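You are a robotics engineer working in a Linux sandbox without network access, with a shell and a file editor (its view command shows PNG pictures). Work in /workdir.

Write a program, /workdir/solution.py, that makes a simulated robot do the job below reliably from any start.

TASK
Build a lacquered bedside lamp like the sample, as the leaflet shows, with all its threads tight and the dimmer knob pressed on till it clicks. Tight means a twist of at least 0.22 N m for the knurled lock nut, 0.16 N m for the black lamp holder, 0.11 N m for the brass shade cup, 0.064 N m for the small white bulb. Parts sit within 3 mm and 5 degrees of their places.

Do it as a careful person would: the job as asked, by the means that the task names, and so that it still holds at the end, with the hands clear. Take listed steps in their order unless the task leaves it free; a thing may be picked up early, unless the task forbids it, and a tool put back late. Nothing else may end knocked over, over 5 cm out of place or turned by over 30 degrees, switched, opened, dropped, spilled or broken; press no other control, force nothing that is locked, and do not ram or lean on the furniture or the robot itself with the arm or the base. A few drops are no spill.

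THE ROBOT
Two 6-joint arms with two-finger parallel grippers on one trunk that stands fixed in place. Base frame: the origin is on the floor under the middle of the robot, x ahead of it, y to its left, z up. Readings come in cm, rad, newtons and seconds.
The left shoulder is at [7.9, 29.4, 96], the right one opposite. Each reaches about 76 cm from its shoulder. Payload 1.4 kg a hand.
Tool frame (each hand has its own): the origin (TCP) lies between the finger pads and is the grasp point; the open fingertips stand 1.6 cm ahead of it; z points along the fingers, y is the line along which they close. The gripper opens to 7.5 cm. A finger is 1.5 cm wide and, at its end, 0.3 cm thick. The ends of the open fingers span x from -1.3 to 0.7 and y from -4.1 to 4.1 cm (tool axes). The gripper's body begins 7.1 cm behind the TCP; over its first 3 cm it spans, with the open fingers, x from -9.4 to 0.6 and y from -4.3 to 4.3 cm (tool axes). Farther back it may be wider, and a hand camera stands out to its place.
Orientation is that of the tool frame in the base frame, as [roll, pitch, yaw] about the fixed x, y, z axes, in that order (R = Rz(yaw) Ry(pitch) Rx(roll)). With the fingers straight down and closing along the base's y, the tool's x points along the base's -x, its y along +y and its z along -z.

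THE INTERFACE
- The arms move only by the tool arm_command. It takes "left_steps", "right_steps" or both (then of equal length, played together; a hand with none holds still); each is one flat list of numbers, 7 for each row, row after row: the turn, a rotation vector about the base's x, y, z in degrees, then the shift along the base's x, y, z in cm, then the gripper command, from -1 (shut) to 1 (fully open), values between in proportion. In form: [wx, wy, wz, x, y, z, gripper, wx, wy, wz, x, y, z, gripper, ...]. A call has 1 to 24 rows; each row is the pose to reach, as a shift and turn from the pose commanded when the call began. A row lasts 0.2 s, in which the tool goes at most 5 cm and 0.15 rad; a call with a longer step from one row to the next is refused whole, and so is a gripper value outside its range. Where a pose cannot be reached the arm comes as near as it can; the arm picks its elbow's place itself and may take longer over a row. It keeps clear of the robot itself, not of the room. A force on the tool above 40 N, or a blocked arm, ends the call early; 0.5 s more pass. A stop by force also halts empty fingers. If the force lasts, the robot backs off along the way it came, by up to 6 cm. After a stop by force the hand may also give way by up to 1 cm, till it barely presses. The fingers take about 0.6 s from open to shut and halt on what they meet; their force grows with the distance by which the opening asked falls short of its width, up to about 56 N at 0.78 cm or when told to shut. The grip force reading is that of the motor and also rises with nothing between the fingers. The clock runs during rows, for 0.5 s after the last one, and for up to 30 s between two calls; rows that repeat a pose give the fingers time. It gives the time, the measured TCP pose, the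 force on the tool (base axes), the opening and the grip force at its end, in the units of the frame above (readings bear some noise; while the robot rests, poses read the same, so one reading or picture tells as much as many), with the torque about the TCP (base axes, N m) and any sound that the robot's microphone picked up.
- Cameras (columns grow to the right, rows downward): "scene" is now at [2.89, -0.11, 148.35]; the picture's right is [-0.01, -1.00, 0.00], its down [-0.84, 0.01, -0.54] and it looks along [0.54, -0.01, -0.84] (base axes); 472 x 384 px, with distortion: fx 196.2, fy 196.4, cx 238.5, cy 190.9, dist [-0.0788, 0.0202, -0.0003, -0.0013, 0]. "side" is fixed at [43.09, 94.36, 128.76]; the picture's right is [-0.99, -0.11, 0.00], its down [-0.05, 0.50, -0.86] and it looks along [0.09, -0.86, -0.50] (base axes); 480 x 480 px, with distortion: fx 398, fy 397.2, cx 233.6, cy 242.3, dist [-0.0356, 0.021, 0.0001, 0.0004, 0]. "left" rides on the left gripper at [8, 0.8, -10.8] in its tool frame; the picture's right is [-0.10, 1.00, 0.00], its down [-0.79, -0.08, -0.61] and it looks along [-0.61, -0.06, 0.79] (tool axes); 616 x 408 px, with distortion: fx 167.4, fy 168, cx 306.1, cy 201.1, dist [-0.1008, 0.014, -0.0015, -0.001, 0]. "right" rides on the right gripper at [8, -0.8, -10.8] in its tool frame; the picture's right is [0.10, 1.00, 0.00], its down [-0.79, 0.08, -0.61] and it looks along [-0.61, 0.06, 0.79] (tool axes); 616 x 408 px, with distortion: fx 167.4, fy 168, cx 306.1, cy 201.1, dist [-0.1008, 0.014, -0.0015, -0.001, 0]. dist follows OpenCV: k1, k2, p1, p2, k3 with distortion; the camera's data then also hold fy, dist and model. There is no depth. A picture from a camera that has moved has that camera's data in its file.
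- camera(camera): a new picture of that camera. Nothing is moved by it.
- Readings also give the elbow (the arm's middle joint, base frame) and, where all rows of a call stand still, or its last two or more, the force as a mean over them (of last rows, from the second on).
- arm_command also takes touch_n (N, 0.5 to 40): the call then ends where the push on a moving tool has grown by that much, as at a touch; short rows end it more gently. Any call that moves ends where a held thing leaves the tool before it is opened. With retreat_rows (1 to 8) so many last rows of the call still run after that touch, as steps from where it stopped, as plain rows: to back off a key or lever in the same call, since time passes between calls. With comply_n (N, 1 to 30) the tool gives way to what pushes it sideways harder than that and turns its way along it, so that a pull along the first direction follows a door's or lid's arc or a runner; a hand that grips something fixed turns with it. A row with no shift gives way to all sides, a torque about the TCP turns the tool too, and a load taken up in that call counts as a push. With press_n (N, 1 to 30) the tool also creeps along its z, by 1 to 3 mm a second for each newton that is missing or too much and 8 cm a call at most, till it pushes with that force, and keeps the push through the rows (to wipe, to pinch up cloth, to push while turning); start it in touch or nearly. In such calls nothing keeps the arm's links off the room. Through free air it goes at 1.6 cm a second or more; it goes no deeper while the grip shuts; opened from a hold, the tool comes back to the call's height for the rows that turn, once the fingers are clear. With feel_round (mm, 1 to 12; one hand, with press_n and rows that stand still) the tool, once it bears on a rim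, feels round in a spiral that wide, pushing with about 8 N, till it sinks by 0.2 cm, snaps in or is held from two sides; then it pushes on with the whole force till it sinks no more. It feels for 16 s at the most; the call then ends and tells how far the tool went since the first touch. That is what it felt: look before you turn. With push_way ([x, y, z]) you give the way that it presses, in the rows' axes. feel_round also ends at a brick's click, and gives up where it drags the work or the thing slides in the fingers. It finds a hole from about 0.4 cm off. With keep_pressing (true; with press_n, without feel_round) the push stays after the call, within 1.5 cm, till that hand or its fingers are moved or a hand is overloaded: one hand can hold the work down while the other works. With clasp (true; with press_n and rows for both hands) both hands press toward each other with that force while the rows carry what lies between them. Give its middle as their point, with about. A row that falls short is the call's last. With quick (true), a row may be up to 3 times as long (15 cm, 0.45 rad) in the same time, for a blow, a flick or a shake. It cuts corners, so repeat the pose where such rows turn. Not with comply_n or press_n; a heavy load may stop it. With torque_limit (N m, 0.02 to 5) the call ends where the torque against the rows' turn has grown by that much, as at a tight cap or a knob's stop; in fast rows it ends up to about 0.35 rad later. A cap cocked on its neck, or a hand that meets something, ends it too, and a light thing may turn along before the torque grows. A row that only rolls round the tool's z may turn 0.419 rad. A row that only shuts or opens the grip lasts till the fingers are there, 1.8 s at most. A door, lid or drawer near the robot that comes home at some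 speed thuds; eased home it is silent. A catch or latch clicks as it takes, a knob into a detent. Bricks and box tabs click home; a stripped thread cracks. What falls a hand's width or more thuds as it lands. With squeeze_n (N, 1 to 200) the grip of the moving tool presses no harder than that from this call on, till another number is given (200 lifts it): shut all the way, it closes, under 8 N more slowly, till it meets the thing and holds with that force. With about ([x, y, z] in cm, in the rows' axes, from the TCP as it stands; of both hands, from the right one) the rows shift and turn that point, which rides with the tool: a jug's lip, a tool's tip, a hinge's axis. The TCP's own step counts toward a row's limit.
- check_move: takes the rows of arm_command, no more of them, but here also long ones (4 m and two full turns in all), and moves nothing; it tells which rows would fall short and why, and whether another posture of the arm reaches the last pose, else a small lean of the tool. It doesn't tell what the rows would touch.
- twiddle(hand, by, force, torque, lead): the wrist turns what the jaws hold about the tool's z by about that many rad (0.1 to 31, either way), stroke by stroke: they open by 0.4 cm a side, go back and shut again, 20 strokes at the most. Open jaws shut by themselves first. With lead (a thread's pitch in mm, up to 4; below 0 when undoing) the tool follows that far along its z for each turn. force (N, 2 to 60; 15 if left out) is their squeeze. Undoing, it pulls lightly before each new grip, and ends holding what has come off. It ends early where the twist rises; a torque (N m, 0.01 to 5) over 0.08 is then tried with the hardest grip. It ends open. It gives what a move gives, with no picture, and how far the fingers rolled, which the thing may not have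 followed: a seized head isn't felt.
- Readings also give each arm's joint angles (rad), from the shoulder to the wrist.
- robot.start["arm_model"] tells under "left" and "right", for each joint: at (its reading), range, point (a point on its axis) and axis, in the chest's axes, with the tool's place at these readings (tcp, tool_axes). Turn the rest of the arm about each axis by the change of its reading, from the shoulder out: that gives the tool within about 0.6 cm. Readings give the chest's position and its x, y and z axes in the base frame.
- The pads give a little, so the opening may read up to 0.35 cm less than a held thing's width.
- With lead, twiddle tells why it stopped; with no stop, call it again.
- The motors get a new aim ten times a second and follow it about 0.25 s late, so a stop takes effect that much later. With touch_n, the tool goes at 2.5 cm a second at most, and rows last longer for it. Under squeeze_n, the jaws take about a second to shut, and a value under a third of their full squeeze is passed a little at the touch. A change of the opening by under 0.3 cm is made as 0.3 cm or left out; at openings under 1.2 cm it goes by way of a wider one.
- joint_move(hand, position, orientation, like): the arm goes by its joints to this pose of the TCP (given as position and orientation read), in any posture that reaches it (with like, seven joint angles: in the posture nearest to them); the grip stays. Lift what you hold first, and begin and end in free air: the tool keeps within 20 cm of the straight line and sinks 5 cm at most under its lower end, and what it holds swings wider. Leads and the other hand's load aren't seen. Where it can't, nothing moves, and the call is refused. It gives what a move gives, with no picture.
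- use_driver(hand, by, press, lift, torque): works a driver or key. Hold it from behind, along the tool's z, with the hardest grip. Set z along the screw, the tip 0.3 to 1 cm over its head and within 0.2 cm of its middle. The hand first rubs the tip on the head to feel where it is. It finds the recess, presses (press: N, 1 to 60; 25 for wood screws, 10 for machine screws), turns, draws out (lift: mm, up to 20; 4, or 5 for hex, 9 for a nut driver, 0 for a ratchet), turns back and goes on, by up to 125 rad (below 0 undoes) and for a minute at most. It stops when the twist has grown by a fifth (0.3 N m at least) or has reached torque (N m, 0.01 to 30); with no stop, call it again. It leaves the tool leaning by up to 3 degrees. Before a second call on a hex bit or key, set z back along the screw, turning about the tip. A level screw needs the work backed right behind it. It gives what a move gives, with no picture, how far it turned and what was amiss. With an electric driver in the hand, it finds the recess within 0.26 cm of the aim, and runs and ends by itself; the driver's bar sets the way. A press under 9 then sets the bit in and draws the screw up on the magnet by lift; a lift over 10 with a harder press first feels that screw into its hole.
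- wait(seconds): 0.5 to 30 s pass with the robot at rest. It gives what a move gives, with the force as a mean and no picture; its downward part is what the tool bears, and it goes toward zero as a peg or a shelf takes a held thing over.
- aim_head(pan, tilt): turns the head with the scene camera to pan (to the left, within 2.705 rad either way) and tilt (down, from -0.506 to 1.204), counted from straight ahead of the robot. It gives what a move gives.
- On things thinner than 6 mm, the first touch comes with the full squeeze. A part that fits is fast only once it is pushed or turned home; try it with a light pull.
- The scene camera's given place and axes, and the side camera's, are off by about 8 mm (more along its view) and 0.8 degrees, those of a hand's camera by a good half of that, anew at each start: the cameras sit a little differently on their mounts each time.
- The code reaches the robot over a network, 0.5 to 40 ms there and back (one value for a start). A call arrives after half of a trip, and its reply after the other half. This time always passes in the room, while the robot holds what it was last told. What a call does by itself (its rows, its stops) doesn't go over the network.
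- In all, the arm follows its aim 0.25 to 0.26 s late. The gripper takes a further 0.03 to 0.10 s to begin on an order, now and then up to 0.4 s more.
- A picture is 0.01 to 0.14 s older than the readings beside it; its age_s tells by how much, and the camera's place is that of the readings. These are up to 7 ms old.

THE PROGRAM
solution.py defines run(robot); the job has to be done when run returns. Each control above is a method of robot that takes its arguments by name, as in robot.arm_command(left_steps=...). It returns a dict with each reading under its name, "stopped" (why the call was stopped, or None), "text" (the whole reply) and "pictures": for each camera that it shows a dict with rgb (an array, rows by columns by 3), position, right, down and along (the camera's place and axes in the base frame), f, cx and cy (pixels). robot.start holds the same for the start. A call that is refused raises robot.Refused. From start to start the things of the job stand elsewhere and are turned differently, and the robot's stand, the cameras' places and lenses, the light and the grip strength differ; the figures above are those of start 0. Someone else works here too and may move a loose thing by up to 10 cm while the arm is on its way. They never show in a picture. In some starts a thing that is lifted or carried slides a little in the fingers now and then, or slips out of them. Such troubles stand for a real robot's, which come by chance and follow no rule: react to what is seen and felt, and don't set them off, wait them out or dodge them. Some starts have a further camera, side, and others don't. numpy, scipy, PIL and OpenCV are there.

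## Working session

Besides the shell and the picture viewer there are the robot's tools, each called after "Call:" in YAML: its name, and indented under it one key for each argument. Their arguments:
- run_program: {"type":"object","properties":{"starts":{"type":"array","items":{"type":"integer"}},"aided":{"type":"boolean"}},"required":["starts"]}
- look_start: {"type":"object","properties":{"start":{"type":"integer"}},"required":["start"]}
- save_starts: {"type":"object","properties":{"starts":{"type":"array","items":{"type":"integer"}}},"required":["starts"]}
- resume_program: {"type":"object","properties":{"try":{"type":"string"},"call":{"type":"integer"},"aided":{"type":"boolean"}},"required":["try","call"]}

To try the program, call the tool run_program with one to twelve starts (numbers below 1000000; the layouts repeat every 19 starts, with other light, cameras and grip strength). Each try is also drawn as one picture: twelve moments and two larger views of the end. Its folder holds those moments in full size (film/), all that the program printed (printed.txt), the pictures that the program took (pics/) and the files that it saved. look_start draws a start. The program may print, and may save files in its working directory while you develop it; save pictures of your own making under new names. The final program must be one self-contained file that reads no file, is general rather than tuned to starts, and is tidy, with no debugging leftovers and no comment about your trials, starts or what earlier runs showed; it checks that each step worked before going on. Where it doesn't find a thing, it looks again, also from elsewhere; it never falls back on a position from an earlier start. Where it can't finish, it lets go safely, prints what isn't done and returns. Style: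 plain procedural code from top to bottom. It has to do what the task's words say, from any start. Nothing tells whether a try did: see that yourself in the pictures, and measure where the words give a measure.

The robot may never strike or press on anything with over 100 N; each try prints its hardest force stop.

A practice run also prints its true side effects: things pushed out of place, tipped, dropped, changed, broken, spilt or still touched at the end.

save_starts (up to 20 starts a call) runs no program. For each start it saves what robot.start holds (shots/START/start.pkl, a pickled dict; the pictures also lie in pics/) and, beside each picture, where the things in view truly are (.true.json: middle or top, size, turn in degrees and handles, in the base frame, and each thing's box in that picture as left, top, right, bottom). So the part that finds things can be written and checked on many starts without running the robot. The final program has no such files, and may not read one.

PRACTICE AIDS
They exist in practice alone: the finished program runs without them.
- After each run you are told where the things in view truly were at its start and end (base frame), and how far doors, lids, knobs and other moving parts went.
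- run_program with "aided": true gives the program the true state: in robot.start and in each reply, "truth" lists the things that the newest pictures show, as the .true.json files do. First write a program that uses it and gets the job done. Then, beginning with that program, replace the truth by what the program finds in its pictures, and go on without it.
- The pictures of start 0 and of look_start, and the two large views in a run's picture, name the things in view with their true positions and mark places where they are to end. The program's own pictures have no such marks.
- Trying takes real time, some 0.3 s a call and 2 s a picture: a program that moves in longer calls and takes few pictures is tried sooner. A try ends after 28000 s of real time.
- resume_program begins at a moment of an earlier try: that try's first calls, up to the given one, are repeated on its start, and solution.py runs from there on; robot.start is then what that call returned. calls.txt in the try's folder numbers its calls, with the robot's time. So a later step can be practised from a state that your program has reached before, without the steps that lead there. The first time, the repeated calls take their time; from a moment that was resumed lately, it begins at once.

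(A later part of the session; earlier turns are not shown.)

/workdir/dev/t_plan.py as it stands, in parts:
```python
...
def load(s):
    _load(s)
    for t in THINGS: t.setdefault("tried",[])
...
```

View /workdir/runs/035_start205/film.png

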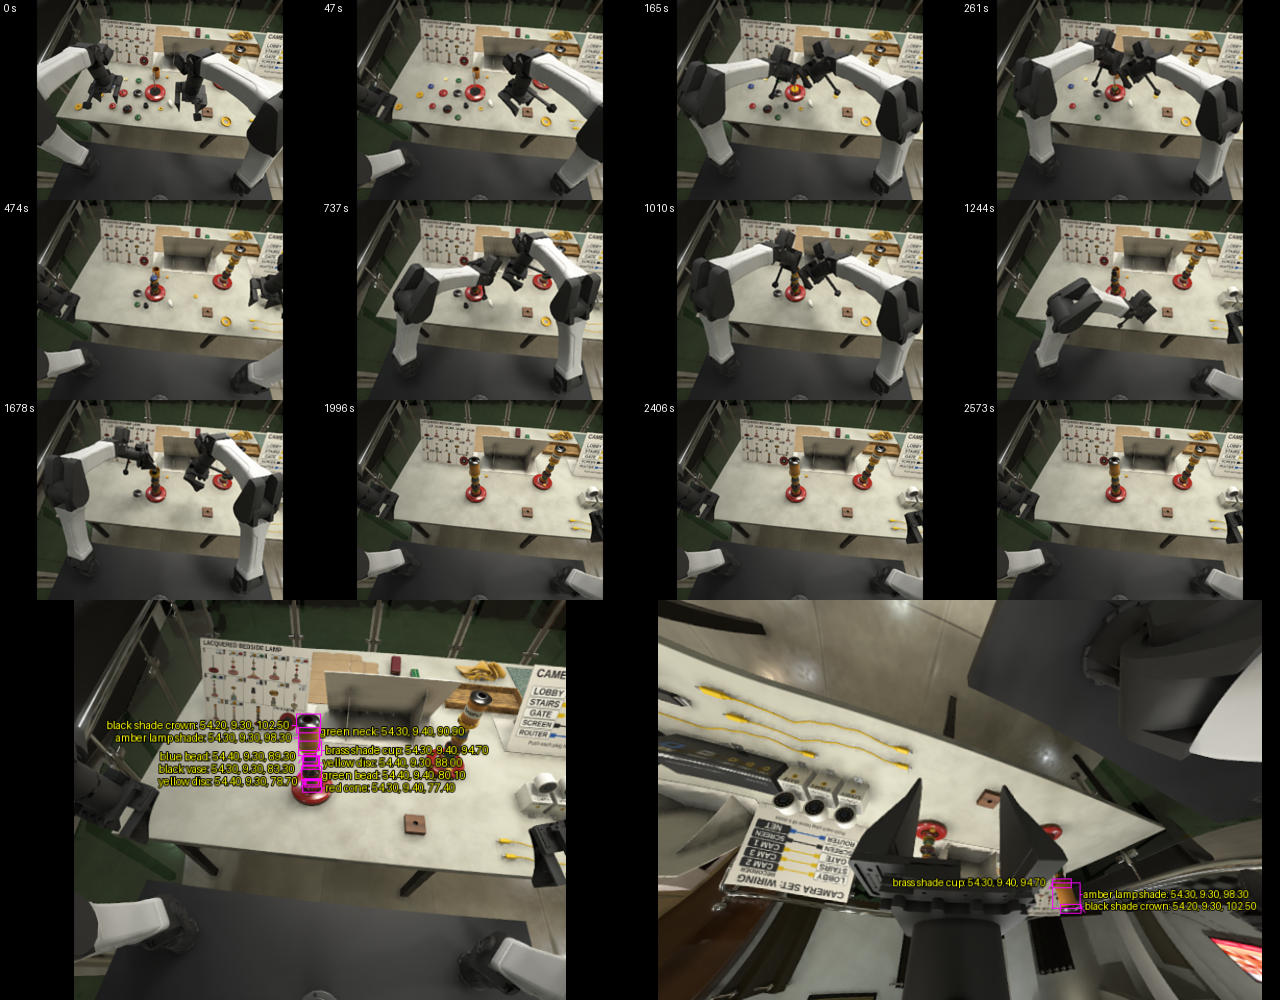

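```bash
cd /workdir; cat dev/off.py; cat dev/t_plan.py; python3 - <<'EOF'
import pickle,numpy as np
np.set_printoptions(precision=2,suppress=True,linewidth=200)
a,b,t,s=pickle.load(open('/workdir/runs/035_start205/ck1106.pkl','rb'))
for k in ('at','range','axis','point','tool'): print(k,a['right'][k])
EOF
grep -h "pick knob" runs/03[15]_start*/full.txt | cut -c1-120; grep -c " down " runs/03[15]_start*/full.txt
```

```text
"""offline harness: loads src/*.py, replays pictures of a logged run"""
import sys, glob, pickle, json, time
sys.path.insert(0,'/workdir/dev')
for f in sorted(glob.glob('/workdir/src/*.py')): exec(compile(open(f).read(),f,'exec'),globals())
from camlib import truth
from PIL import Image
np.set_printoptions(precision=3,suppress=True,linewidth=220)
class Fake:
    pass
def survey_pictures(s):
    L=pickle.load(open(glob.glob(f'/workdir/runs/00[89]_start{s}')[0]+'/log.pkl','rb'))
    r=Fake(); r.start=L['start']; ARM.clear(); THINGS.clear(); STATE.clear(); STATE['calibrated']=False
    set_up_arms(r); reset_belief(); pics=[]
    for name,kw,rep in L['log']:
        if name=='camera': pics.append(develop(rep['pictures'][kw['camera']],kw['camera']))
        else: read(rep)
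    return pics
def tile(ims,cols,out='/workdir/v/m.png'):
    h=max(i.shape[0] for i in ims);w=max(i.shape[1] for i in ims)
    W=np.zeros((h*((len(ims)+cols-1)//cols),w*cols,3),np.uint8)
    for k,i in enumerate(ims): W[k//cols*h:k//cols*h+i.shape[0],k%cols*w:k%cols*w+i.shape[1]]=i
    Image.fromarray(W).save(out)
COL=dict(red=(255,0,0),yellow=(255,255,0),green=(0,255,0),blue=(0,0,255),black=(255,0,255),white=(0,255,255))
def kind_of(n):
    for k in KINDS:
        if k in n and not (k=='shade' and 'amber' not in n): return k
def check(s):
    P=[];Q=[];bad=[]
    for T in truth(s):
        k=kind_of(T['name']);c=np.array(T['centre'][:2])
        cand=[apply(pose_of(t),[0,0,2.8*(k=='bulb')])[:2] for t in placed_things() if t['kind']==k]
        d=[np.linalg.norm(p-c) for p in cand]
        if not d or min(d)>3: bad.append(k);continue
        P.append(cand[np.argmin(d)]);Q.append(c)
    P=np.array(P);Q=np.array(Q);A=np.c_[np.tile(np.eye(2),(len(P),1)),((P-P.mean(0))[:,::-1]*[-1,1]).ravel(),(P-P.mean(0)).ravel()]
    x=np.linalg.lstsq(A,(Q-P).ravel(),rcond=None)[0];e=(Q-P).ravel()-A@x
    return bad+[t['kind'] for t in THINGS if t['anchor'] is None],x,np.abs(e).max().round(2),e.std().round(3)
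def draw(p,scale=1):
    im=cv2.resize((p['colours']*190).clip(0,255).astype(np.uint8),None,fx=scale,fy=scale,interpolation=cv2.INTER_CUBIC)
    ls=[l for t in placed_things() for l in outlines(p,t['kind'],room_pose(t,p["tools"])[0])]
    if p['camera'] in HANDS: ls+=[outline(p,apply(p['tools'][p['camera']][0],f)) for f in fingers(p[p['camera']]['width'])]
    for l in ls:
        if l:
            for u in l[1]: cv2.circle(im,tuple(((u+.5)*scale-.5).round().astype(int).tolist()),int(scale>2),(0,255,255),-1)
    return im[::-1,::-1] if p['camera'] in HANDS else im
def load_state(f):
    """loads pNNNN.pkl: returns pictures, restores the state"""
    pics,a,b,t,s=pickle.load(open(f,'rb'))
    ARM.clear();ARM.update(a);BELIEF.update(b);THINGS[:]=t;STATE.update(s)
    for p in pics: p['colours']=p['rgb'].astype(np.float32)/ARM.get(p['camera'],STATE)['white']
    return pics
def rect(p,P,half=2.5,n=300,marks=(),gain=190,grid=False):
    """upright view of the plane through P facing the camera; marks: list of 3D point arrays"""
    C=p['pose'][:3,3];d=P-C;D=np.linalg.norm(d);d=d/D
    r=np.cross(d,[0,0,1]);r/=np.linalg.norm(r);u=np.cross(d,r)
    g=np.linspace(-half,half,n);X,Y=np.meshgrid(g,g)
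    uv=project(p,P+X[...,None]*r+Y[...,None]*u).astype(np.float32)
    im=(cv2.remap(p['colours'],uv[...,0],uv[...,1],cv2.INTER_CUBIC)*gain).clip(0,255).astype(np.uint8)
    for M in marks:
        M=np.atleast_2d(M);V=(M-C)*(D/((M-C)@d))[:,None]+C-P
        for x,y in zip(V@r,V@u): cv2.circle(im,(int(round((x/half+1)*(n-1)/2)),int(round((y/half+1)*(n-1)/2))),1,(0,255,255),-1)
    return im
def marks_of(p,t):
    return [l[0] for l in outlines(p,t['kind'],room_pose(t,p['tools'])[0]) if l]
def log(*a,level=1): print(*a)
import sys; sys.path.insert(0,'/workdir/dev')
from off import *
import off
PIN=float(__import__('os').environ.get('PIN',165))
off.log=lambda *a,**k: None
def load(s):
    _load(s)
    for t in THINGS: t.setdefault("tried",[])
def _load(s):
    a,b,t,st=pickle.load(open(f'/workdir/dev/st{s}.pkl' if isinstance(s,int) else s,'rb')); ARM.clear();ARM.update(a);BELIEF.update(b);THINGS[:]=t;STATE.update(st)
def desc(t,g): return f"{g[0][0]}{g[1]}/{wrapped(g[2]-shoulder_bearing(g[0],waist_of(t))):.0f}{'n' if g[3]<GRIPS[t['kind']][0]+1.5 else ''}"
def sim_fetch(t):
    out=''
    for _ in range(7):
        g=plan_grip(t)
        if g: return out+desc(t,g)+(f"({STATE['cost']:.1f})" if STATE['cost']>2.5 else ''),g
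        g=plan_shift(t)
        try: sh,g=(t,g) if g else in_the_way(t)
        except Trouble as e: return out+f'NONE{waist_of(t)[:2].round()}',None
        out+=f"[SHIFT {sh['kind']} {desc(sh,g)} {waist_of(sh)[:2].round()}"
        held=held_frame(sh,grip_pose(sh,g[1],g[2])); tool=plan_setting(sh,g[0],held)
        if tool is None: return out+'NOSPOT',None
        pose=tool@held; out+=f"->{pose[:3,3].round(1)} z{pose[2,2]:.2f}]"
        if sh['kind']=='bulb': put(sh,lying_bulb(apply(pose,3.6*UP),np.radians(heading_of(-pose[:3,2]))),[0]*6)
        else: put(sh,frame([*pose[:2,3],TABLE]),[0]*6)
    return out+'LOOP',None
def strokes(t,hand):
    qs=[posture_for(hand,turning_pose(hand,t,a)) for a in (54,27,0,-27,-54)]
    if any(q is None for q in qs): return ' UNREACH'
    o=other(hand); heading=-75*side_of(o); g=posture_for(o,hand_pose(on_lamp(21)-24*level_way(heading),15,heading))
    if g is None: return ' NOSTAND'
    gap=min(clearance(hand,q,hand_points(hand,7.5),arm_cylinders(o,g),0) for q in qs)
    c1=clearance(o,g,hand_points(o,7.5),obstacles())
    c2=min(clearance(hand,q,hand_points(hand,7.5),obstacles([u['name'] for u in THINGS if u['on']=='base']+[first('base')['name']])) for q in qs)
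    el=min(q[2] for q in qs)
    return f" !gap{gap:.1f},{c1:.1f},{c2:.1f},el{el:.2f}" if min(gap,c1,c2)<3 or el<0.6 else ''
if __name__=='__main__':
  for s in sys.argv[1:]:
    load(int(s) if s.isdigit() else s); out=[]; t0=time.time(); slow=0
    for t in THINGS[:17]:
        k=t['kind']
        if k=='knob':
            THINGS.append(dict(name='pin',kind='pin',level=0)); put(first('pin'),frame(4.7*level_way(PIN)+2.5*UP),[0]*6,'base')
        if t['anchor'] is None: out.append(k+' MISSING'); continue
        t1=time.time(); d,g=sim_fetch(t); slow=max(slow,time.time()-t1)
        if k=='knob' and g:
            held=held_frame(t,grip_pose(t,g[1],g[2])); a=approach_pose(g[0],t,held)
            d+=' c%.1f'%clearance(g[0],posture_for(g[0],raised(a,-1.5)),np.vstack([spread(p,2) for p in BODY]),obstacles([t['name']]))
        t['turned']=0; put_on_lamp(t)
        if k in THREADS:
            d+=''.join(h[0]+strokes(t,h) for h in HANDS if strokes(t,h)); t['turned']=9999; put_on_lamp(t)
        out.append(k[:4]+':'+d)
        if g: STATE['busy']=g[0]
    print(s,on_lamp(0)[:2].round(),*out,round(time.time()-t0),round(slow),flush=True)
at [0.61 0.39 1.41 1.33 1.57 0.6 ]
range [[-2.58  3.02]
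 [-1.54  2.06]
 [ 0.03  3.05]
 [-1.54  1.54]
 [ 0.03  3.11]
 [-2.06  2.06]]
axis [[ 0.    0.    1.  ]
 [-0.58  0.82  0.  ]
 [-0.58  0.82  0.  ]
 [-0.58  0.82  0.  ]
 [-0.82 -0.58 -0.01]
 [ 0.01  0.   -1.  ]]
point [[  6.   -30.    -4.09]
 [  7.63 -28.84   0.  ]
 [ 15.84 -23.05  24.41]
 [ 36.45  -8.5   24.62]
 [ 39.74  -6.19  17.26]
 [ 36.54  -8.45  13.69]]
tool [[-1.   -0.01  0.01 32.26]
 [-0.01  1.    0.   -8.44]
 [-0.01  0.   -1.    0.55]
 [ 0.    0.    0.    1.  ]]
1045   pick knob 16 right 50 -12.0 3.7 0.81 [ 55.16 -34.25  74.  ] [-0. -0.  1.]
1038   pick knob 16 right 50 -24.0 3.7 2.75 [ 53.75 -25.79  74.  ] [-0.  0.  1.]
959   pick knob 16 left 50 -0.0 3.7 0.65 [32.35 -5.25 74.  ] [-0.  0.  1.]
1037   pick knob 16 right 50 -0.0 3.7 0.65 [ 36.42 -17.79  74.  ] [-0. -0.  1.]
1191   pick knob 16 right 50 -0.0 3.7 0.41 [48.35 -9.64 74.  ] [-0. -0.  1.]
969   pick knob 16 left 50 -12.0 3.7 2.19 [ 25.09 -10.29  74.  ] [-0. -0.  1.]
1095   pick knob 16 right 58 0.0 3.7 8.77 [70.26  2.84 74.  ] [0. 0. 1.]
1126   pick knob 16 left 50 0.0 3.7 0.3 [38.95 -8.98 74.  ] [0. 0. 1.]
1074   pick knob 16 right 50 -0.0 3.7 0.84 [ 64.87 -20.96  74.  ] [ 0. -0.  1.]
1022   pick knob 16 right 50 -48.25 3.7 1.29 [ 30.25 -37.86  74.  ] [ 0. -0.  1.]
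1073   pick knob 16 right 50 0.0 3.7 0.9 [65.08 -4.8  74.  ] [-0.  0.  1.]
999   pick knob 16 left 50 -0.0 3.7 0.5 [35.64 -7.86 74.  ] [-0.  0.  1.]
1097   pick knob 16 left 48 -24.0 3.7 1.34 [59.18  3.91 74.  ] [0. 0. 1.]
918   pick knob 16 left 50 -0.0 3.7 0.47 [35.77 -7.75 74.  ] [-0. -0.  1.]
1035   pick knob 16 right 50 -0.0 3.7 0.55 [ 41.21 -44.1   74.  ] [ 0. -0.  1.]
1244   pick knob 16 right 50 -0.0 3.7 1.08 [ 63.32 -16.96  74.  ] [ 0. -0.  1.]
987   pick knob 16 left 50 -12.0 3.7 0.85 [59.01  4.47 74.  ] [0. 0. 1.]
1016   pick knob 16 right 50 -0.0 3.7 1.02 [ 58.85 -17.6   74.  ] [-0. -0.  1.]
1028   pick knob 16 left 50 -0.0 3.7 0.76 [32.79 -7.62 74.  ] [-0. -0.  1.]
1072   pick knob 16 right 50 0.0 3.7 1.27 [57.36 -4.14 74.  ] [-0.  0.  1.]
1029   pick knob 16 left 50 -0.0 3.7 1.37 [ 32.52 -16.74  74.  ] [-0. -0.  1.]
1171   pick knob 16 right 50 -0.0 3.7 1.16 [ 58.04 -17.72  74.  ] [ 0. -0.  1.]
1144   pick knob 16 left 50 -0.0 3.7 0.3 [48.65 -9.76 74.  ] [-0. -0.  1.]
1116   pick knob 16 right 56 0.0 3.7 5.89 [69.98  3.27 74.  ] [-0.  0.  1.]
1152   pick knob 16 right 50 0.0 3.7 1.43 [65.21 -4.58 74.  ] [0. 0. 1.]
runs/031_start100/full.txt:0
runs/031_start102/full.txt:0
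runs/031_start104/full.txt:0
runs/031_start105/full.txt:0
runs/031_start108/full.txt:0
runs/031_start109/full.txt:0
runs/031_start110/full.txt:8
runs/031_start111/full.txt:0
runs/031_start112/full.txt:0
runs/031_start113/full.txt:0
runs/031_start95/full.txt:0
runs/031_start98/full.txt:0
runs/035_start190/full.txt:0
runs/035_start191/full.txt:4
runs/035_start192/full.txt:0
runs/035_start193/full.txt:0
runs/035_start194/full.txt:0
runs/035_start196/full.txt:0
runs/035_start198/full.txt:0
runs/035_start201/full.txt:0
runs/035_start202/full.txt:0
runs/035_start203/full.txt:0
runs/035_start205/full.txt:4
runs/035_start208/full.txt:0
```

```bash
cd /workdir; wc -l src/*; cat dev/build.py; cat dev/m5.py; ls runs | tail -30
```

```text
   121 src/10_motion.py
   249 src/20_belief.py
   562 src/30_vision.py
   314 src/40_moves.py
   424 src/50_pick.py
   486 src/60_build.py
  2156 total
"""python3 dev/build.py [main.py] : dev build with that main; without: the final build"""
import sys, glob, re
src=''.join(open(f).read() for f in sorted(glob.glob('/workdir/src/*.py')))
if len(sys.argv)>1:
    src+=open('/workdir/dev/dbg.py').read()+'\n'+open(sys.argv[1]).read()
else:
    src=''.join(l for l in src.splitlines(True) if not l.rstrip().endswith('#D'))
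compile(src,'solution.py','exec')
open('/workdir/solution.py','w').write(src)
full_run = run
def run(robot):
    robot = wrap(robot); DEV['save'] = True; DEV['level'] = 0; DEV['probe'] = bool(robot.start.get('truth'))
    try: full_run(robot)
    finally:
        log('end', STATE['reply']['t'], 'real', round(time.time() - DEV['t0']), level=0); dump()
033_start0
033_start12
033_start13
033_start15
033_start18
033_start2
033_start3
033_start6
033_start7
033_start8
034_start0
034_start12
034_start13
034_start2
034_start3
034_start6
034_start7
034_start8
035_start190
035_start191
035_start192
035_start193
035_start194
035_start196
035_start198
035_start201
035_start202
035_start203
035_start205
035_start208
```

```bash
cd /workdir; cat src/10_motion*
```

```text
import contextlib

import cv2
import numpy as np
from scipy.optimize import linear_sum_assignment
from scipy.spatial.transform import Rotation

# ---------------------------------------------------------------- geometry

UP = np.array([0.0, 0.0, 1.0])


def turn(vector):
    return cv2.Rodrigues(np.asarray(vector, float))[0]


def turn_of(matrix):
    return Rotation.from_matrix(matrix).as_rotvec()


def frame(position=(0, 0, 0), rotation=np.eye(3)):
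    result = np.eye(4)
    result[:3, :3], result[:3, 3] = rotation, position
    return result


def turn_about(point, vector):
    rotation = turn(vector)
    return frame(point - rotation @ point, rotation)


def apply(pose, points):
    return np.asarray(points) @ pose[:3, :3].T + pose[:3, 3]


def raised(pose, height):
    return frame(height * UP) @ pose


def level_way(heading):
    return np.array([np.cos(np.radians(heading)), np.sin(np.radians(heading)), 0])


def heading_of(way):
    return np.degrees(np.arctan2(way[1], way[0]))


def wrapped(angle):
    return (angle + 180) % 360 - 180


def hand_pose(position, tilt, heading):
    """Tool frame with level jaws whose fingers lean from straight down toward the heading."""
    rotation = Rotation.from_euler("ZY", [heading, -tilt], degrees=True).as_matrix()
    return frame(position, rotation @ np.diag([-1.0, 1.0, -1.0]))


# ---------------------------------------------------------------- arm model

HANDS = ("left", "right")
JOINTS = [0, 1, 3, 4, 5, 6]
# How far each joint trails its command, going forward and going back; the shoulder as when it bears 10 N m.
FRICTION = np.array([[0.006, 0.020, 0.015, 0.020, 0.012, 0.012], [0.006, 0.025, 0.020, 0.020, 0.012, 0.012]])
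STIFFNESS = np.array([80, 80, 80, 10, 10, 10])
GEAR_PLAY = 0.002
ARM = {}
STATE = {}
BELIEF = {}


def chain(hand, q, stand=np.eye(4)):
    """Tool frame, joint axes and points on them for the joint angles q."""
    arm = ARM[hand]
    pose = stand @ arm["chest"]
    axes, points = np.zeros((6, 3)), np.zeros((6, 3))
    for k in range(6):
        axes[k], points[k] = pose[:3, :3] @ arm["axis"][k], apply(pose, arm["point"][k])
        pose = pose @ turn_about(arm["point"][k], arm["axis"][k] * (q[k] - arm["at"][k]))
    return pose @ arm["tool"], axes, points


def solve(hand, goal, q, stand=np.eye(4), offset=0.0, margin=0.0):
    """Joint angles near q that put the tool at the goal frame, or None."""
    low, high = ARM[hand]["range"].T
    for _ in range(25):
        tool, axes, points = chain(hand, q + offset, stand)
        error = np.r_[goal[:3, 3] - tool[:3, 3], 20 * turn_of(goal[:3, :3] @ tool[:3, :3].T)]
        if np.linalg.norm(error) < 0.002:
            return q
        jacobian = np.c_[np.cross(axes, tool[:3, 3] - points), 20 * axes].T
        step = np.linalg.solve(jacobian.T @ jacobian + 0.2 * np.eye(6), jacobian.T @ error)
        q = np.clip(q + step / max(1, np.abs(step).max() / 0.5), low + margin, high - margin)
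    return None


def read(reply):
    """Takes over the readings of a reply."""
    STATE["reply"] = reply
    STATE["heard"] += str(reply.get("heard") or "")
    for hand, arm in ARM.items():
        rotation = Rotation.from_euler("xyz", reply[hand + "_orientation"]).as_matrix()
        coarse = np.array(reply[hand + "_joint angles"])[JOINTS]
        fine = solve(hand, frame(reply[hand + "_position"], rotation), coarse)
        motor = coarse if fine is None else fine
        arm["way"] = np.clip(arm["way"] + (motor - arm["motor"]) / GEAR_PLAY, -1, 1)
        arm["motor"], arm["width"] = motor, reply[hand + "_width"]


def set_up_arms(robot):
    STATE.update(robot=robot, heard="", busy="left", retries=0, chance=np.random.default_rng(0))
    start = robot.start
    for hand in HANDS:
        model = start["arm_model"][hand]
        at, axis = np.array(model["at"])[JOINTS], np.array(model["axis"])[JOINTS]
        ARM[hand] = dict(
            at=at, axis=axis / np.linalg.norm(axis, axis=1, keepdims=True),
            point=np.array(model["point"])[JOINTS], range=np.array(model["range"])[JOINTS],
            chest=frame(start["chest position"], np.array(start["chest axes"]).T),
            tool=frame(model["tcp"], Rotation.from_matrix(np.array(model["tool_axes"]).T).as_matrix()),
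            motor=at, command=at, way=np.zeros(6), grip=1.0, friction=np.ones((2, 6)))
    read(start)
```

```bash
cd /workdir; cat src/20_belief.py
```

```text
# ---------------------------------------------------------------- what is known of the robot and the things

def value(name):
    return BELIEF["mean"][BELIEF["names"] == name]


def drop_unknown(name):
    keep = BELIEF["names"] != name
    BELIEF.update(names=BELIEF["names"][keep], mean=BELIEF["mean"][keep], cov=BELIEF["cov"][np.ix_(keep, keep)])


def add_unknown(name, sigma, mean=0.0):
    """Adds six numbers that the pictures are to tell, or starts them afresh."""
    drop_unknown(name)
    cov = np.pad(BELIEF["cov"], (0, 6))
    cov[-6:, -6:] = np.diag((np.asarray(sigma, float) + 1e-4) ** 2)
    BELIEF.update(names=np.r_[BELIEF["names"], [name] * 6], mean=np.r_[BELIEF["mean"], np.zeros(6) + mean], cov=cov)


def loosen(name, sigma):
    """Allows for a change of about sigma in an unknown since it was last seen."""
    chosen = BELIEF["names"] == name
    BELIEF["cov"][chosen, chosen] += np.square(sigma)


def reset_belief():
    STATE.update(postures=0, calibrated=False, clutter=[])
    THINGS.clear()
    BELIEF.update(names=np.array([], str), mean=np.zeros(0), cov=np.zeros((0, 0)))
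    add_unknown("scene mount", [0.8, 0.8, 1.2, 0.015, 0.015, 0.015])
    for hand in HANDS:
        ARM[hand]["wobble"] = None
        add_unknown(hand + " offset", [0.02, 0.02, 0.02, 0.04, 0.04, 0.04])
        add_unknown(hand + " play", [0.001] * 6, [-0.002, -0.0005, 0, -0.001, -0.0015, -0.001])
        add_unknown(hand + " sag", [0, 0.001, 0.001, 0.004, 0.004, 0.004], [0, 0.001, 0.001, 0.004, 0.005, 0.005])
        add_unknown(hand + " stand", [0.8, 0.8, 1.0, 0.012, 0.012, 0.005])
        add_unknown(hand + " mount", [0.5, 0.5, 0.5, 0.01, 0.01, 0.01])


def nudged(pose, name):
    """The pose, shifted and turned about its own origin by the unknown of that name."""
    six = value(name)
    return frame(pose[:3, 3] + six[:3], turn(six[3:]) @ pose[:3, :3])


def twists(name, point, axes=np.eye(3)):
    """How space moves for a small change of each unknown, if the named one shifts and turns it at the point."""
    result = np.zeros((6, len(BELIEF["mean"])))
    result[:, BELIEF["names"] == name] = np.block([[axes, np.cross(point, axes.T).T], [0 * axes, axes]])
    return result


def stand_of(hand):
    shoulder = frame(apply(ARM[hand]["chest"], ARM[hand]["point"][0]))
    return nudged(shoulder, hand + " stand") @ np.linalg.inv(shoulder)


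def joint_loads(hand, q):
    """The torques that an arm's own weight puts on its joints."""
    tool, axes, points = chain(hand, q)
    load = np.zeros(6)
    for mass, place, joints in ((1.4, points[1:3].mean(0), 2), (1.0, points[2:4].mean(0), 3),
                                (0.9, points[4], 4), (0.8, apply(tool, [0, 0, -9]), 6)):
        load[:joints] -= 0.098 * mass * (np.cross(place - points, UP) * axes).sum(1)[:joints]
    return load


def error_terms(hand, q, way):
    """The weights with which the unknowns of an arm add to its joint readings."""
    return {hand + " offset": np.ones(6), hand + " play": way, hand + " sag": joint_loads(hand, q)}


def joint_error(terms):
    return sum(value(name) * weight for name, weight in terms.items())


def posture(hand):
    """All that tells where an arm is now. Each new posture has a small error of its own, its wobble."""
    arm = ARM[hand]
    if arm["wobble"] is None or np.abs(arm["motor"] - arm["wobble at"]).max() > 0.1:
        STATE["postures"] += 1
        arm["wobble"], arm["wobble at"] = f"wobble {STATE['postures']}", arm["motor"]
        add_unknown(arm["wobble"], [0.001, 0.0007, 0.0007, 0.0012, 0.0015, 0.0012])
    terms = {**error_terms(hand, arm["motor"], arm["way"]), arm["wobble"]: np.ones(6)}
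    return dict(motor=arm["motor"], width=arm["width"], terms=terms)


def forget_wobbles():
    for name in set(BELIEF["names"]) - {arm["wobble"] for arm in ARM.values()}:
        if name.startswith("wobble"):
            drop_unknown(name)


def true_tool(hand, state):
    """The true tool frame in that posture, and how the unknowns move it."""
    tool, axes, points = chain(hand, state["motor"] + joint_error(state["terms"]), stand_of(hand))
    motion = twists(hand + " stand", points[0])
    for name, weight in state["terms"].items():
        motion[:, BELIEF["names"] == name] = np.c_[np.cross(points, axes), axes].T * weight
    return tool, motion


def tool_now(hand):
    return true_tool(hand, posture(hand))[0]


def reach(hand, goal, seed, margin=0.04):
    """The motor angles near the seed that truly put the tool at the goal frame, or None."""
    for _ in range(2):
        if seed is not None:
            seed = solve(hand, goal, seed, stand_of(hand), joint_error(error_terms(hand, seed, 0)), margin)
    return seed


# ---------------------------------------------------------------- the parts

TABLE = 74.0
# Colour and outline of each kind of thing: convex pieces, each as (radius, height) pairs about the thing's axis.
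KINDS = {
    "cone": ("red", [[(2.93, 0), (2.88, 0.7), (2.33, 1.24), (1.39, 1.79)]]),
    "disc": ("yellow", [[(2.39, 0), (2.41, 0.8)]]),
    "spacer": ("yellow", [[(1.29, 0), (1.28, 0.72)]]),
    "vase": ("black", [[(1.64, 0), (2.76, 0.67), (2.76, 1.77), (1.36, 3.16)]]),
    "neck": ("green", [[(1.85, 0), (1.86, 0.72), (1.57, 1.07), (0.99, 1.37)]]),
    "nut": ("yellow", [[(1.5, 0), (1.5, 0.8)]]),
    "holder": ("black", [[(1.55, 0), (1.6, 1.15)], [(1.2, 1.15), (1.16, 3.3)]]),
    "cup": ("yellow", [[(2.84, 0), (2.82, 1.32)]]),
    "bulb": ("white", [[(0.7, 1.5), (1.2, 2.5), (1.33, 3.4), (1.3, 4.4), (1.0, 5.2), (0.5, 5.6)], [(0.58, 0), (0.58, 1.5)]]),
    "shade": ("yellow", [[(2.51, 0), (2.56, 7.7)]]),
    "knob": ("yellow", [[(1.03, 0), (0.98, 1.1)]]),
    "pin": ("grey", [[(0.3, 0), (0.3, 0.65)]]),
    "crown": ("black", [[(2.82, 0.7), (2.89, 1.38), (2.37, 1.73), (1.42, 2.08)], [(2.2, 0), (2.2, 0.7)]]),
    "base": ("red", [[(6.68, 0), (6.76, 1.67), (6.09, 2.28), (4.5, 2.51)], [(0.5, 2.6), (0.5, 19.5)]]),
    "sample": ("red", [[(6.68, 0), (6.76, 1.67), (6.09, 2.28), (4.5, 2.51)], [(2.9, 2.6), (2.9, 31.0)]]),
}
KINDS.update({colour + " bead": (colour, [[(1.29, 0), (1.82, 0.21), (2.06, 0.82), (2.04, 1.17), (1.81, 1.45), (1.01, 1.77)]])
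              for colour in ("red", "green", "blue")})
EITHER_WAY_UP = ("disc", "spacer", "red bead", "green bead", "blue bead", "nut", "cup", "shade", "knob")
# The parts in the order of building. Their levels, like all heights on the lamp, are counted from the foot of its base.
PARTS = [("cone", 2.5), ("disc", 4.3), ("green bead", 5.2), ("spacer", 7.0), ("vase", 7.8), ("spacer", 11.0), ("red bead", 11.8),
         ("disc", 13.6), ("blue bead", 14.5), ("neck", 16.3), ("nut", 17.7), ("holder", 18.75), ("cup", 20.0), ("bulb", 20.8),
         ("shade", 20.4), ("crown", 27.5), ("knob", 2.6)]
ROD_TOP, HOLDER_TOP = 19.5, 22.2
THINGS = []
CIRCLE = np.array([[np.cos(a), np.sin(a), 0] for a in np.linspace(0, 2 * np.pi, 48, endpoint=False)])
# One finger with the jaws shut, and the gripper's body, wrist and camera, as corners in the tool frame.
FINGER = np.array([[0.7, 0, 1.6], [0.7, 0.3, 1.6], [-0.5, 0, 1.6], [-0.5, 0.3, 1.6],
                   [0.7, 0, -5], [0.7, 2.4, -5], [-5.5, 0, -4], [-5.5, 2.4, -4]])
BODY = [np.array([[x, y, z] for x, z in profile for y in (-half_width, half_width)]) for half_width, profile in (
    (4.6, [(0.8, -5), (-7, -5), (-9.4, -6.8), (-9.4, -10.1), (0.8, -10.1)]),
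    (3.2, [(-1.2, -10), (-7.6, -10), (-7.6, -19), (-1.2, -19)]),
    (2.3, [(8.8, -10.4), (10.0, -12.1), (8.2, -13.5), (7.0, -11.6)]))]


def clouds(kind):
    return [np.vstack([CIRCLE * radius + UP * height for radius, height in piece]) for piece in KINDS[kind][1]]


def fingers(width):
    return [(FINGER + [0, width / 2, 0]) * [1, side, 1] for side in (1, -1)]


def lying_bulb(middle, heading):
    """The frame of the bulb as it lies on the table with the middle of its glass there and its cap toward the heading."""
    return frame([*middle[:2], TABLE + 1.3], turn(heading * UP) @ turn([0, -np.pi / 2, 0])) @ frame([0, 0, -3.6])


def upside_down(kind, pose):
    return pose @ frame(height_of(kind) * UP, turn([0, np.pi, 0]))


def put(thing, pose, sigma, on="table"):
    """Starts the estimate of a thing's pose afresh: on the table, on the lamp's base or in a hand, in the frame of that."""
    thing.update(anchor=pose, on=on)
    add_unknown(thing["name"], sigma)


def lose(thing):
    thing.update(anchor=None, on="table")
    drop_unknown(thing["name"])


def pose_of(thing):
    return nudged(thing["anchor"], thing["name"])


def first(kind):
    return next((thing for thing in THINGS if thing["kind"] == kind), None)


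def placed_things():
    return [thing for thing in THINGS if (first("base") if thing["on"] == "base" else thing)["anchor"] is not None]


def held_thing(hand):
    return next((thing for thing in THINGS if thing["on"] == hand), None)


def radius_of(kind):
    return max(radius for piece in KINDS[kind][1] for radius, _ in piece)


def height_of(kind):
    return max(height for piece in KINDS[kind][1] for _, height in piece)


def points_of(thing, pose):
    return apply(pose, np.vstack(clouds(thing["kind"])))


def carrier_of(thing, tools=None):
    """The frame of what a thing is on, now or with the tools as given, and how the unknowns move it."""
    if thing["on"] in HANDS:
        return tools[thing["on"]] if tools else true_tool(thing["on"], posture(thing["on"]))
    return room_pose(first("base")) if thing["on"] == "base" else (np.eye(4), 0)


def room_pose(thing, tools=None):
    """A thing's frame in the room, and how the unknowns move it."""
    carrier, motion = carrier_of(thing, tools)
    pose = carrier @ pose_of(thing)
    return pose, motion + twists(thing["name"], pose[:3, 3], carrier[:3, :3])


def on_lamp(height, offset=0):
    """A point at a height over the foot of the lamp's base, on its axis or offset from that."""
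    return apply(room_pose(first("base"))[0], height * UP + offset)


def off_axis(pose):
    return np.linalg.norm((pose[:3, 3] - on_lamp(0))[:2])


def obstacles(leave_out=()):
    """Everything that stands on the table, as upright cylinders: x, y, radius, and the heights of top and bottom."""
    result = list(STATE["clutter"])
    for thing in placed_things():
        if thing["on"] not in HANDS and thing["name"] not in leave_out:
            for cloud in clouds(thing["kind"]):
                points = apply(room_pose(thing)[0], cloud)
                middle = points[:, :2].mean(0)
                result.append([*middle, np.linalg.norm(points[:, :2] - middle, axis=1).max(), points[:, 2].max(), TABLE])
    return np.array(result).reshape(-1, 5)


def room_around(point, cylinders):
    return (np.linalg.norm(point[:2] - cylinders[:, :2], axis=1) - cylinders[:, 2]).min(initial=99)
```

```bash
cd /workdir; cat src/40_moves.py
```

```text
# ---------------------------------------------------------------- moving the arms

class Trouble(Exception):
    """A step has not gone as it should."""


def send(hand, commands, **options):
    """Plays a list of motor commands."""
    arm = ARM[hand]
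    rows, last = [], arm["command"]
    for q in commands:
        before, after = chain(hand, last)[0], chain(hand, q)[0]
        count = int(max(np.linalg.norm(after[:3, 3] - before[:3, 3]) / 4.6,
                        np.linalg.norm(turn_of(after[:3, :3] @ before[:3, :3].T)) / 0.14)) + 1
        rows += list(np.linspace(last, q, count + 1)[1:])
        last = q
    for batch in np.array_split(rows, (len(rows) + 23) // 24):
        origin, steps = chain(hand, arm["command"])[0], []
        for q in batch:
            pose = chain(hand, q)[0]
            steps += [*np.degrees(turn_of(pose[:3, :3] @ origin[:3, :3].T)), *(pose[:3, 3] - origin[:3, 3]), arm["grip"]]
        try:
            reply = STATE["robot"].arm_command(**{hand + "_steps": [float(number) for number in steps]}, **options)
        except STATE["robot"].Refused as refusal:
            raise Trouble(f"a move was refused: {refusal}") from refusal
        read(reply)
        arm["command"] = batch[-1]
        if reply["stopped"] or "out of reach" in reply["text"]:
            for each in HANDS if reply["stopped"] else [hand]:
                hold_still(each)
            raise Trouble(reply["stopped"] or f"the {hand} arm fell short of its place")


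def hold_still(hand):
    """After a call that ended early: sees to it that the commanded pose is the one that the arm is in."""
    arm, reply = ARM[hand], STATE["reply"]
    arm["command"], arm["adrift"] = arm["motor"], True
    with contextlib.suppress(STATE["robot"].Refused):
        read(STATE["robot"].joint_move(hand=hand, position=list(reply[hand + "_position"]),
                                       orientation=list(reply[hand + "_orientation"]), like=list(reply[hand + "_joint angles"])))
        arm["adrift"] = False


def usual_friction(hand, q):
    """How far the joints usually trail their commands in a posture. The shoulder's friction grows with its load."""
    return FRICTION * [1, 0.4 + 0.06 * abs(joint_loads(hand, q)[1]), 1, 1, 1, 1]


def lead(hand, q, step):
    """By how much the commands have to lead the joints for them to move that way against their friction."""
    forward, backward = ARM[hand]["friction"] * usual_friction(hand, q)
    return np.where(step > 0, forward, -backward)


def pushing(hand, force, point=(0, 0, 0)):
    """By how much the commands have to lead the joints for a point of the tool to push with that force."""
    tool, axes, points = chain(hand, ARM[hand]["motor"])
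    return np.cross(axes, apply(tool, point) - points) @ force / 100 / STIFFNESS


def follow(hand, path, weight=0):
    """Sets the jaws as they are wanted, then takes the arm along a list of motor angles, bearing down with a weight."""
    arm, push = ARM[hand], pushing(hand, -weight * UP)
    last, commands = arm["motor"], [arm["command"]]
    for q in path:
        moving = np.abs(q - last) > 0.0008
        commands.append(np.where(moving, q + lead(hand, q, q - last) + push, commands[-1]))
        last = np.where(moving, q, last)
    send(hand, commands + commands[-1:])


def eased(count):
    return (1 - np.cos(np.arange(1, count + 1) * np.pi / count)) / 2


def row_count(before, after, pace):
    distance, angle = np.linalg.norm(after[:3, 3] - before[:3, 3]), np.linalg.norm(turn_of(after[:3, :3] @ before[:3, :3].T))
    return int(max(distance / 2.8, angle / 0.08) / pace) + 3


def sweep(hand, a, b):
    """A smooth path from one posture to another."""
    count = max(row_count(chain(hand, a)[0], chain(hand, b)[0], 1.0), int(np.abs(b - a).max() / 0.08) + 3)
    return a + eased(count)[:, None] * (b - a)


def trace(hand, poses, weight=0):
    """Takes the tool through a list of frames."""
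    path = [ARM[hand]["motor"]]
    for pose in poses:
        path.append(reach(hand, pose, path[-1], 0.025))
        if path[-1] is None:
            raise Trouble(f"the {hand} arm cannot reach along its way")
    follow(hand, path[1:], weight)


def glide(hand, goal, pace=0.5):
    """Takes the tool to a frame along a straight line."""
    start = tool_now(hand)
    shift, twist = goal[:3, 3] - start[:3, 3], turn_of(goal[:3, :3] @ start[:3, :3].T)
    trace(hand, [frame(start[:3, 3] + share * shift, turn(share * twist) @ start[:3, :3])
                 for share in eased(row_count(start, goal, pace))])


def back_off(hand):
    glide(hand, tool_now(hand) @ frame([0, 0, -6]))


def relax(hand):
    """Commands the posture that the arm is in, so that friction holds it and it does not creep."""
    send(hand, [ARM[hand]["motor"]])


def settle(hand, point, goal, across, upright, tries=14):
    """Brings a point that rides with the tool near enough to the goal, with as few joints as will do.

    Joints jump when they break loose, so for a small step a joint backs off and comes again. Friction holds the others."""
    arm, scale = ARM[hand], 1 / np.array([across, across, upright])
    for _ in range(tries):
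        place = apply(tool_now(hand), point)
        error = (goal - place) * scale
        log("    settle", goal - place, (arm["command"] - arm["motor"]) * 1000, level=2)  #D
        if max(np.hypot(*error[:2]), abs(error[2])) < 1:
            return True
        _, axes, points = chain(hand, arm["motor"])
        levers = np.cross(axes, place - points) * scale
        for joints in ([3], [4], [3, 4], [1], [1, 3], [1, 4], [1, 3, 4]):
            step = np.zeros(6)
            step[joints] = np.linalg.lstsq(levers[joints].T, error, rcond=None)[0]
            if np.linalg.norm(error - step @ levers) < 0.7:
                break
        moving, small = step != 0, (step != 0) & (np.abs(step) < 0.5 * FRICTION[0])
        way, target = np.where(small, 1, np.sign(step)), arm["motor"] + step
        command = target + moving * lead(hand, target, way)
        back = np.where(small, target + 1.9 * lead(hand, target, -way), arm["motor"])
        send(hand, [back, back] * int(small.any()) + [(back + 3 * command) / 4, command, command])
        shares = way * (command - arm["motor"]) / usual_friction(hand, target)
        for k in joints:
            entry = int(way[k] < 0), k
            arm["friction"][entry] += 0.3 * (np.clip(shares[entry], *((0.8, 1.3) if k == 1 else (0.5, 1.8))) - arm["friction"][entry])
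    return False


def sink(hand, depth):
    """Lowers the tool by the shoulder alone, which bears only lightly on whatever is in the way."""
    arm = ARM[hand]
    tool, axes, points = chain(hand, arm["motor"])
    step = -depth / np.cross(axes[1], tool[:3, 3] - points[1])[2] * np.eye(6)[1]
    command = arm["motor"] + lead(hand, arm["motor"], step) * np.eye(6)[1]
    send(hand, [command + share * step for share in (0, 0.4, 0.8, 1, 1)])


def wiggle(hand):
    """Circles the wrist's commands, so that a thing that bears lightly on a rim slides about on it."""
    arm = ARM[hand]
    middle = arm["command"] + [0, 0, 0, 0.012, 0, 0]
    circle = [middle + min(1, 0.4 + angle / 8) * np.array([0, 0, 0, 0.04 * np.sin(angle), 0.03 * np.cos(angle), 0])
              for angle in np.arange(0, 13, np.pi / 3)]
    send(hand, circle + [arm["command"]])


def grip_for(width):
    return float(np.clip(width / 3.75 - 1, -1, 1))


def set_jaws(hand, width, **options):
    """Opens or shuts the fingers to a width."""
    arm = ARM[hand]
    if np.abs(arm["command"] - arm["motor"]).max() > 0.005:
        relax(hand)
    arm["grip"] = grip_for(width)
    send(hand, [arm["command"]] * 2, **options)


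# ---------------------------------------------------------------- keeping clear

def spread(corners, count):
    """Points along all lines between the corners."""
    a, b = np.triu_indices(len(corners), 1)
    return np.vstack([corners, *np.linspace(corners[a], corners[b], count + 2)[1:-1]])


def hand_points(hand, width):
    """Points all over a hand and what it holds, in the tool frame."""
    pieces = [spread(piece, 4) for piece in fingers(width)] + [spread(piece, 2) for piece in BODY]
    for thing in placed_things():
        if thing["on"] == hand:
            pieces += [apply(pose_of(thing), cloud[::4]) for cloud in clouds(thing["kind"])]
    return np.vstack(pieces)


def arm_cylinders(hand, q):
    """Upright cylinders that hold an arm in this posture."""
    tool, _, joints = chain(hand, q + value(hand + " offset"), stand_of(hand))
    places = np.vstack([apply(tool, [[0, 0, 0], [-2, 0, -4], [-4.5, 0, -8], [8.9, 0, -12]]), joints[4:], np.linspace(joints[1], joints[3], 8),
                        np.linspace(joints[2], joints[3], 5)])
    radii = np.r_[4, 5, 5.5, 2.5, np.full(len(places) - 4, 5.0)]
    return np.c_[places[:, :2], radii, places[:, 2] + radii, places[:, 2] - radii]


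def other(hand):
    return HANDS[hand == "left"]


def gap_to(hand, q, points, cylinders, floor):
    """How far an arm in this posture keeps from the cylinders and a floor."""
    tool, _, joints = chain(hand, q + value(hand + " offset"), stand_of(hand))
    spine = np.vstack([np.linspace(joints[k], joints[k + 1], count) for k, count in ((2, 8), (3, 3), (4, 3))])
    places = np.vstack([apply(tool, points), spine])
    thickness = np.repeat([0, 4.5, 5.8], [len(points), 8, 6])
    beside = np.hypot(places[:, :1] - cylinders[:, 0], places[:, 1:2] - cylinders[:, 1]) - cylinders[:, 2]
    beyond = np.maximum(places[:, 2:] - cylinders[:, 3], cylinders[:, 4] - places[:, 2:])
    gaps = np.minimum(np.maximum(beside, beyond).min(1, initial=99), places[:, 2] - floor)
    return (gaps - thickness).min()


def body_gap(hand, tool, points):
    """How far a hand in this frame keeps from its shoulder and the robot's trunk."""
    places = apply(tool, points)
    offsets = places - apply(ARM[hand]["chest"], ARM[hand]["point"][0])
    from_shoulder = np.maximum(np.hypot(*offsets.T[:2]) - 15, offsets[:, 2] - 5)
    return min(from_shoulder.min(), (places[:, ::2] - [17.5, 88]).max(1).min())


def clearance(hand, q, points, cylinders, floor=TABLE):
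    return min(gap_to(hand, q, points, cylinders, floor), body_gap(hand, chain(hand, q)[0], points))


def find_way(hand, goal, room):
    """Postures from the present one to the goal with a clear way between them, or None."""
    arm, cylinders = ARM[hand], np.vstack([obstacles(), arm_cylinders(other(hand), ARM[other(hand)]["motor"])])
    start, points = arm["motor"], hand_points(hand, max(arm["width"], 3.75 * (arm["grip"] + 1)))
    ends = [(chain(hand, q)[0][:3, 3], clearance(hand, q, points, cylinders) - 0.3) for q in (start, goal)]

    def is_open(a, b):
        for q in np.linspace(a, b, int(np.abs(b - a).max() / 0.035) + 3)[1:-1]:
            place = chain(hand, q)[0][:3, 3]
            if clearance(hand, q, points, cylinders) < min(room, *(gap + 0.2 * np.linalg.norm(place - end) for end, gap in ends)):
                return False
        return True

    if is_open(start, goal):
        return [start, goal]
    chance, (low, high) = STATE["chance"], arm["range"].T
    scatter = chance.uniform(0.1, 0.7, (600, 1)) * chance.normal(size=(600, 6)) * [0.5, 1, 1, 0.7, 0.3, 0.1]
    vias = np.clip(start + chance.uniform(size=(600, 1)) * (goal - start) + scatter, low + [0.1, 0.1, 0.5, 0.1, 0.5, 0.1], high - 0.1)
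    for via in sorted(vias, key=lambda q: np.linalg.norm(q - start) + np.linalg.norm(q - goal)):
        x, _, z = chain(hand, via)[0][:3, 3]
        if x > 20 and z < 125 and clearance(hand, via, points, cylinders) > room and is_open(via, goal) and is_open(start, via):
            log("    via", chain(hand, via)[0][:3, 3], level=2)  #D
            return [start, via, goal]
    return None


def arms_gap(hand, goal):
    return gap_to(hand, goal, hand_points(hand, 7.5), arm_cylinders(other(hand), ARM[other(hand)]["motor"]), 0)


def travel(hand, goal, room=3.0):
    """Takes an arm to a posture along a clear way; for the working arm the other one makes room."""
    if goal is None:
        raise Trouble(f"the {hand} arm cannot reach its place")
    way = find_way(hand, goal, room) if arms_gap(hand, goal) > 1 else None
    if way is None and hand == STATE["busy"]:
        park(other(hand))
    if way is None and arms_gap(hand, goal) > 1:
        way = find_way(hand, goal, room) or find_way(hand, goal, 1.0)
    if way is None:
        raise Trouble(f"the {hand} arm finds no clear way")
    follow(hand, [q for a, b in zip(way, way[1:]) for q in sweep(hand, a, b)])
    if ARM[hand].get("adrift"):
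        hold_still(hand)


def shoulder_bearing(hand, point):
    """The heading from an arm's shoulder to a point, in degrees."""
    return heading_of(point - apply(ARM[hand]["chest"], ARM[hand]["point"][0]))


def hand_heading(hand):
    return wrapped(heading_of(tool_now(hand)[:3, 1]) - 90)


def side_of(hand):
    return 1 if hand == "left" else -1


def within_reach(hand, goal):
    return np.linalg.norm(apply(goal, [-4, 0, -13]) - apply(ARM[hand]["chest"], ARM[hand]["point"][1])) < 63


def posture_for(hand, goal):
    """Motor angles for a tool frame with the elbow up, or None."""
    return reach(hand, goal, np.array([-np.radians(shoulder_bearing(hand, goal[:3, 3])), 0.9, 1.3, 0.5, 1.57, 0]))


def side_pose(hand, x, y, z, tilt, heading):
    """A tool frame as given for the left hand, mirrored for the right one."""
    return hand_pose([x, y * side_of(hand), z], tilt, heading * side_of(hand))


def parking_posture(hand):
    return posture_for(hand, side_pose(hand, 22, 42, 99, 10, -15))


def is_parked(hand):
    return np.abs(parking_posture(hand) - ARM[hand]["motor"]).max() < 0.15


def park(hand):
    if not is_parked(hand):
        travel(hand, parking_posture(hand))
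```

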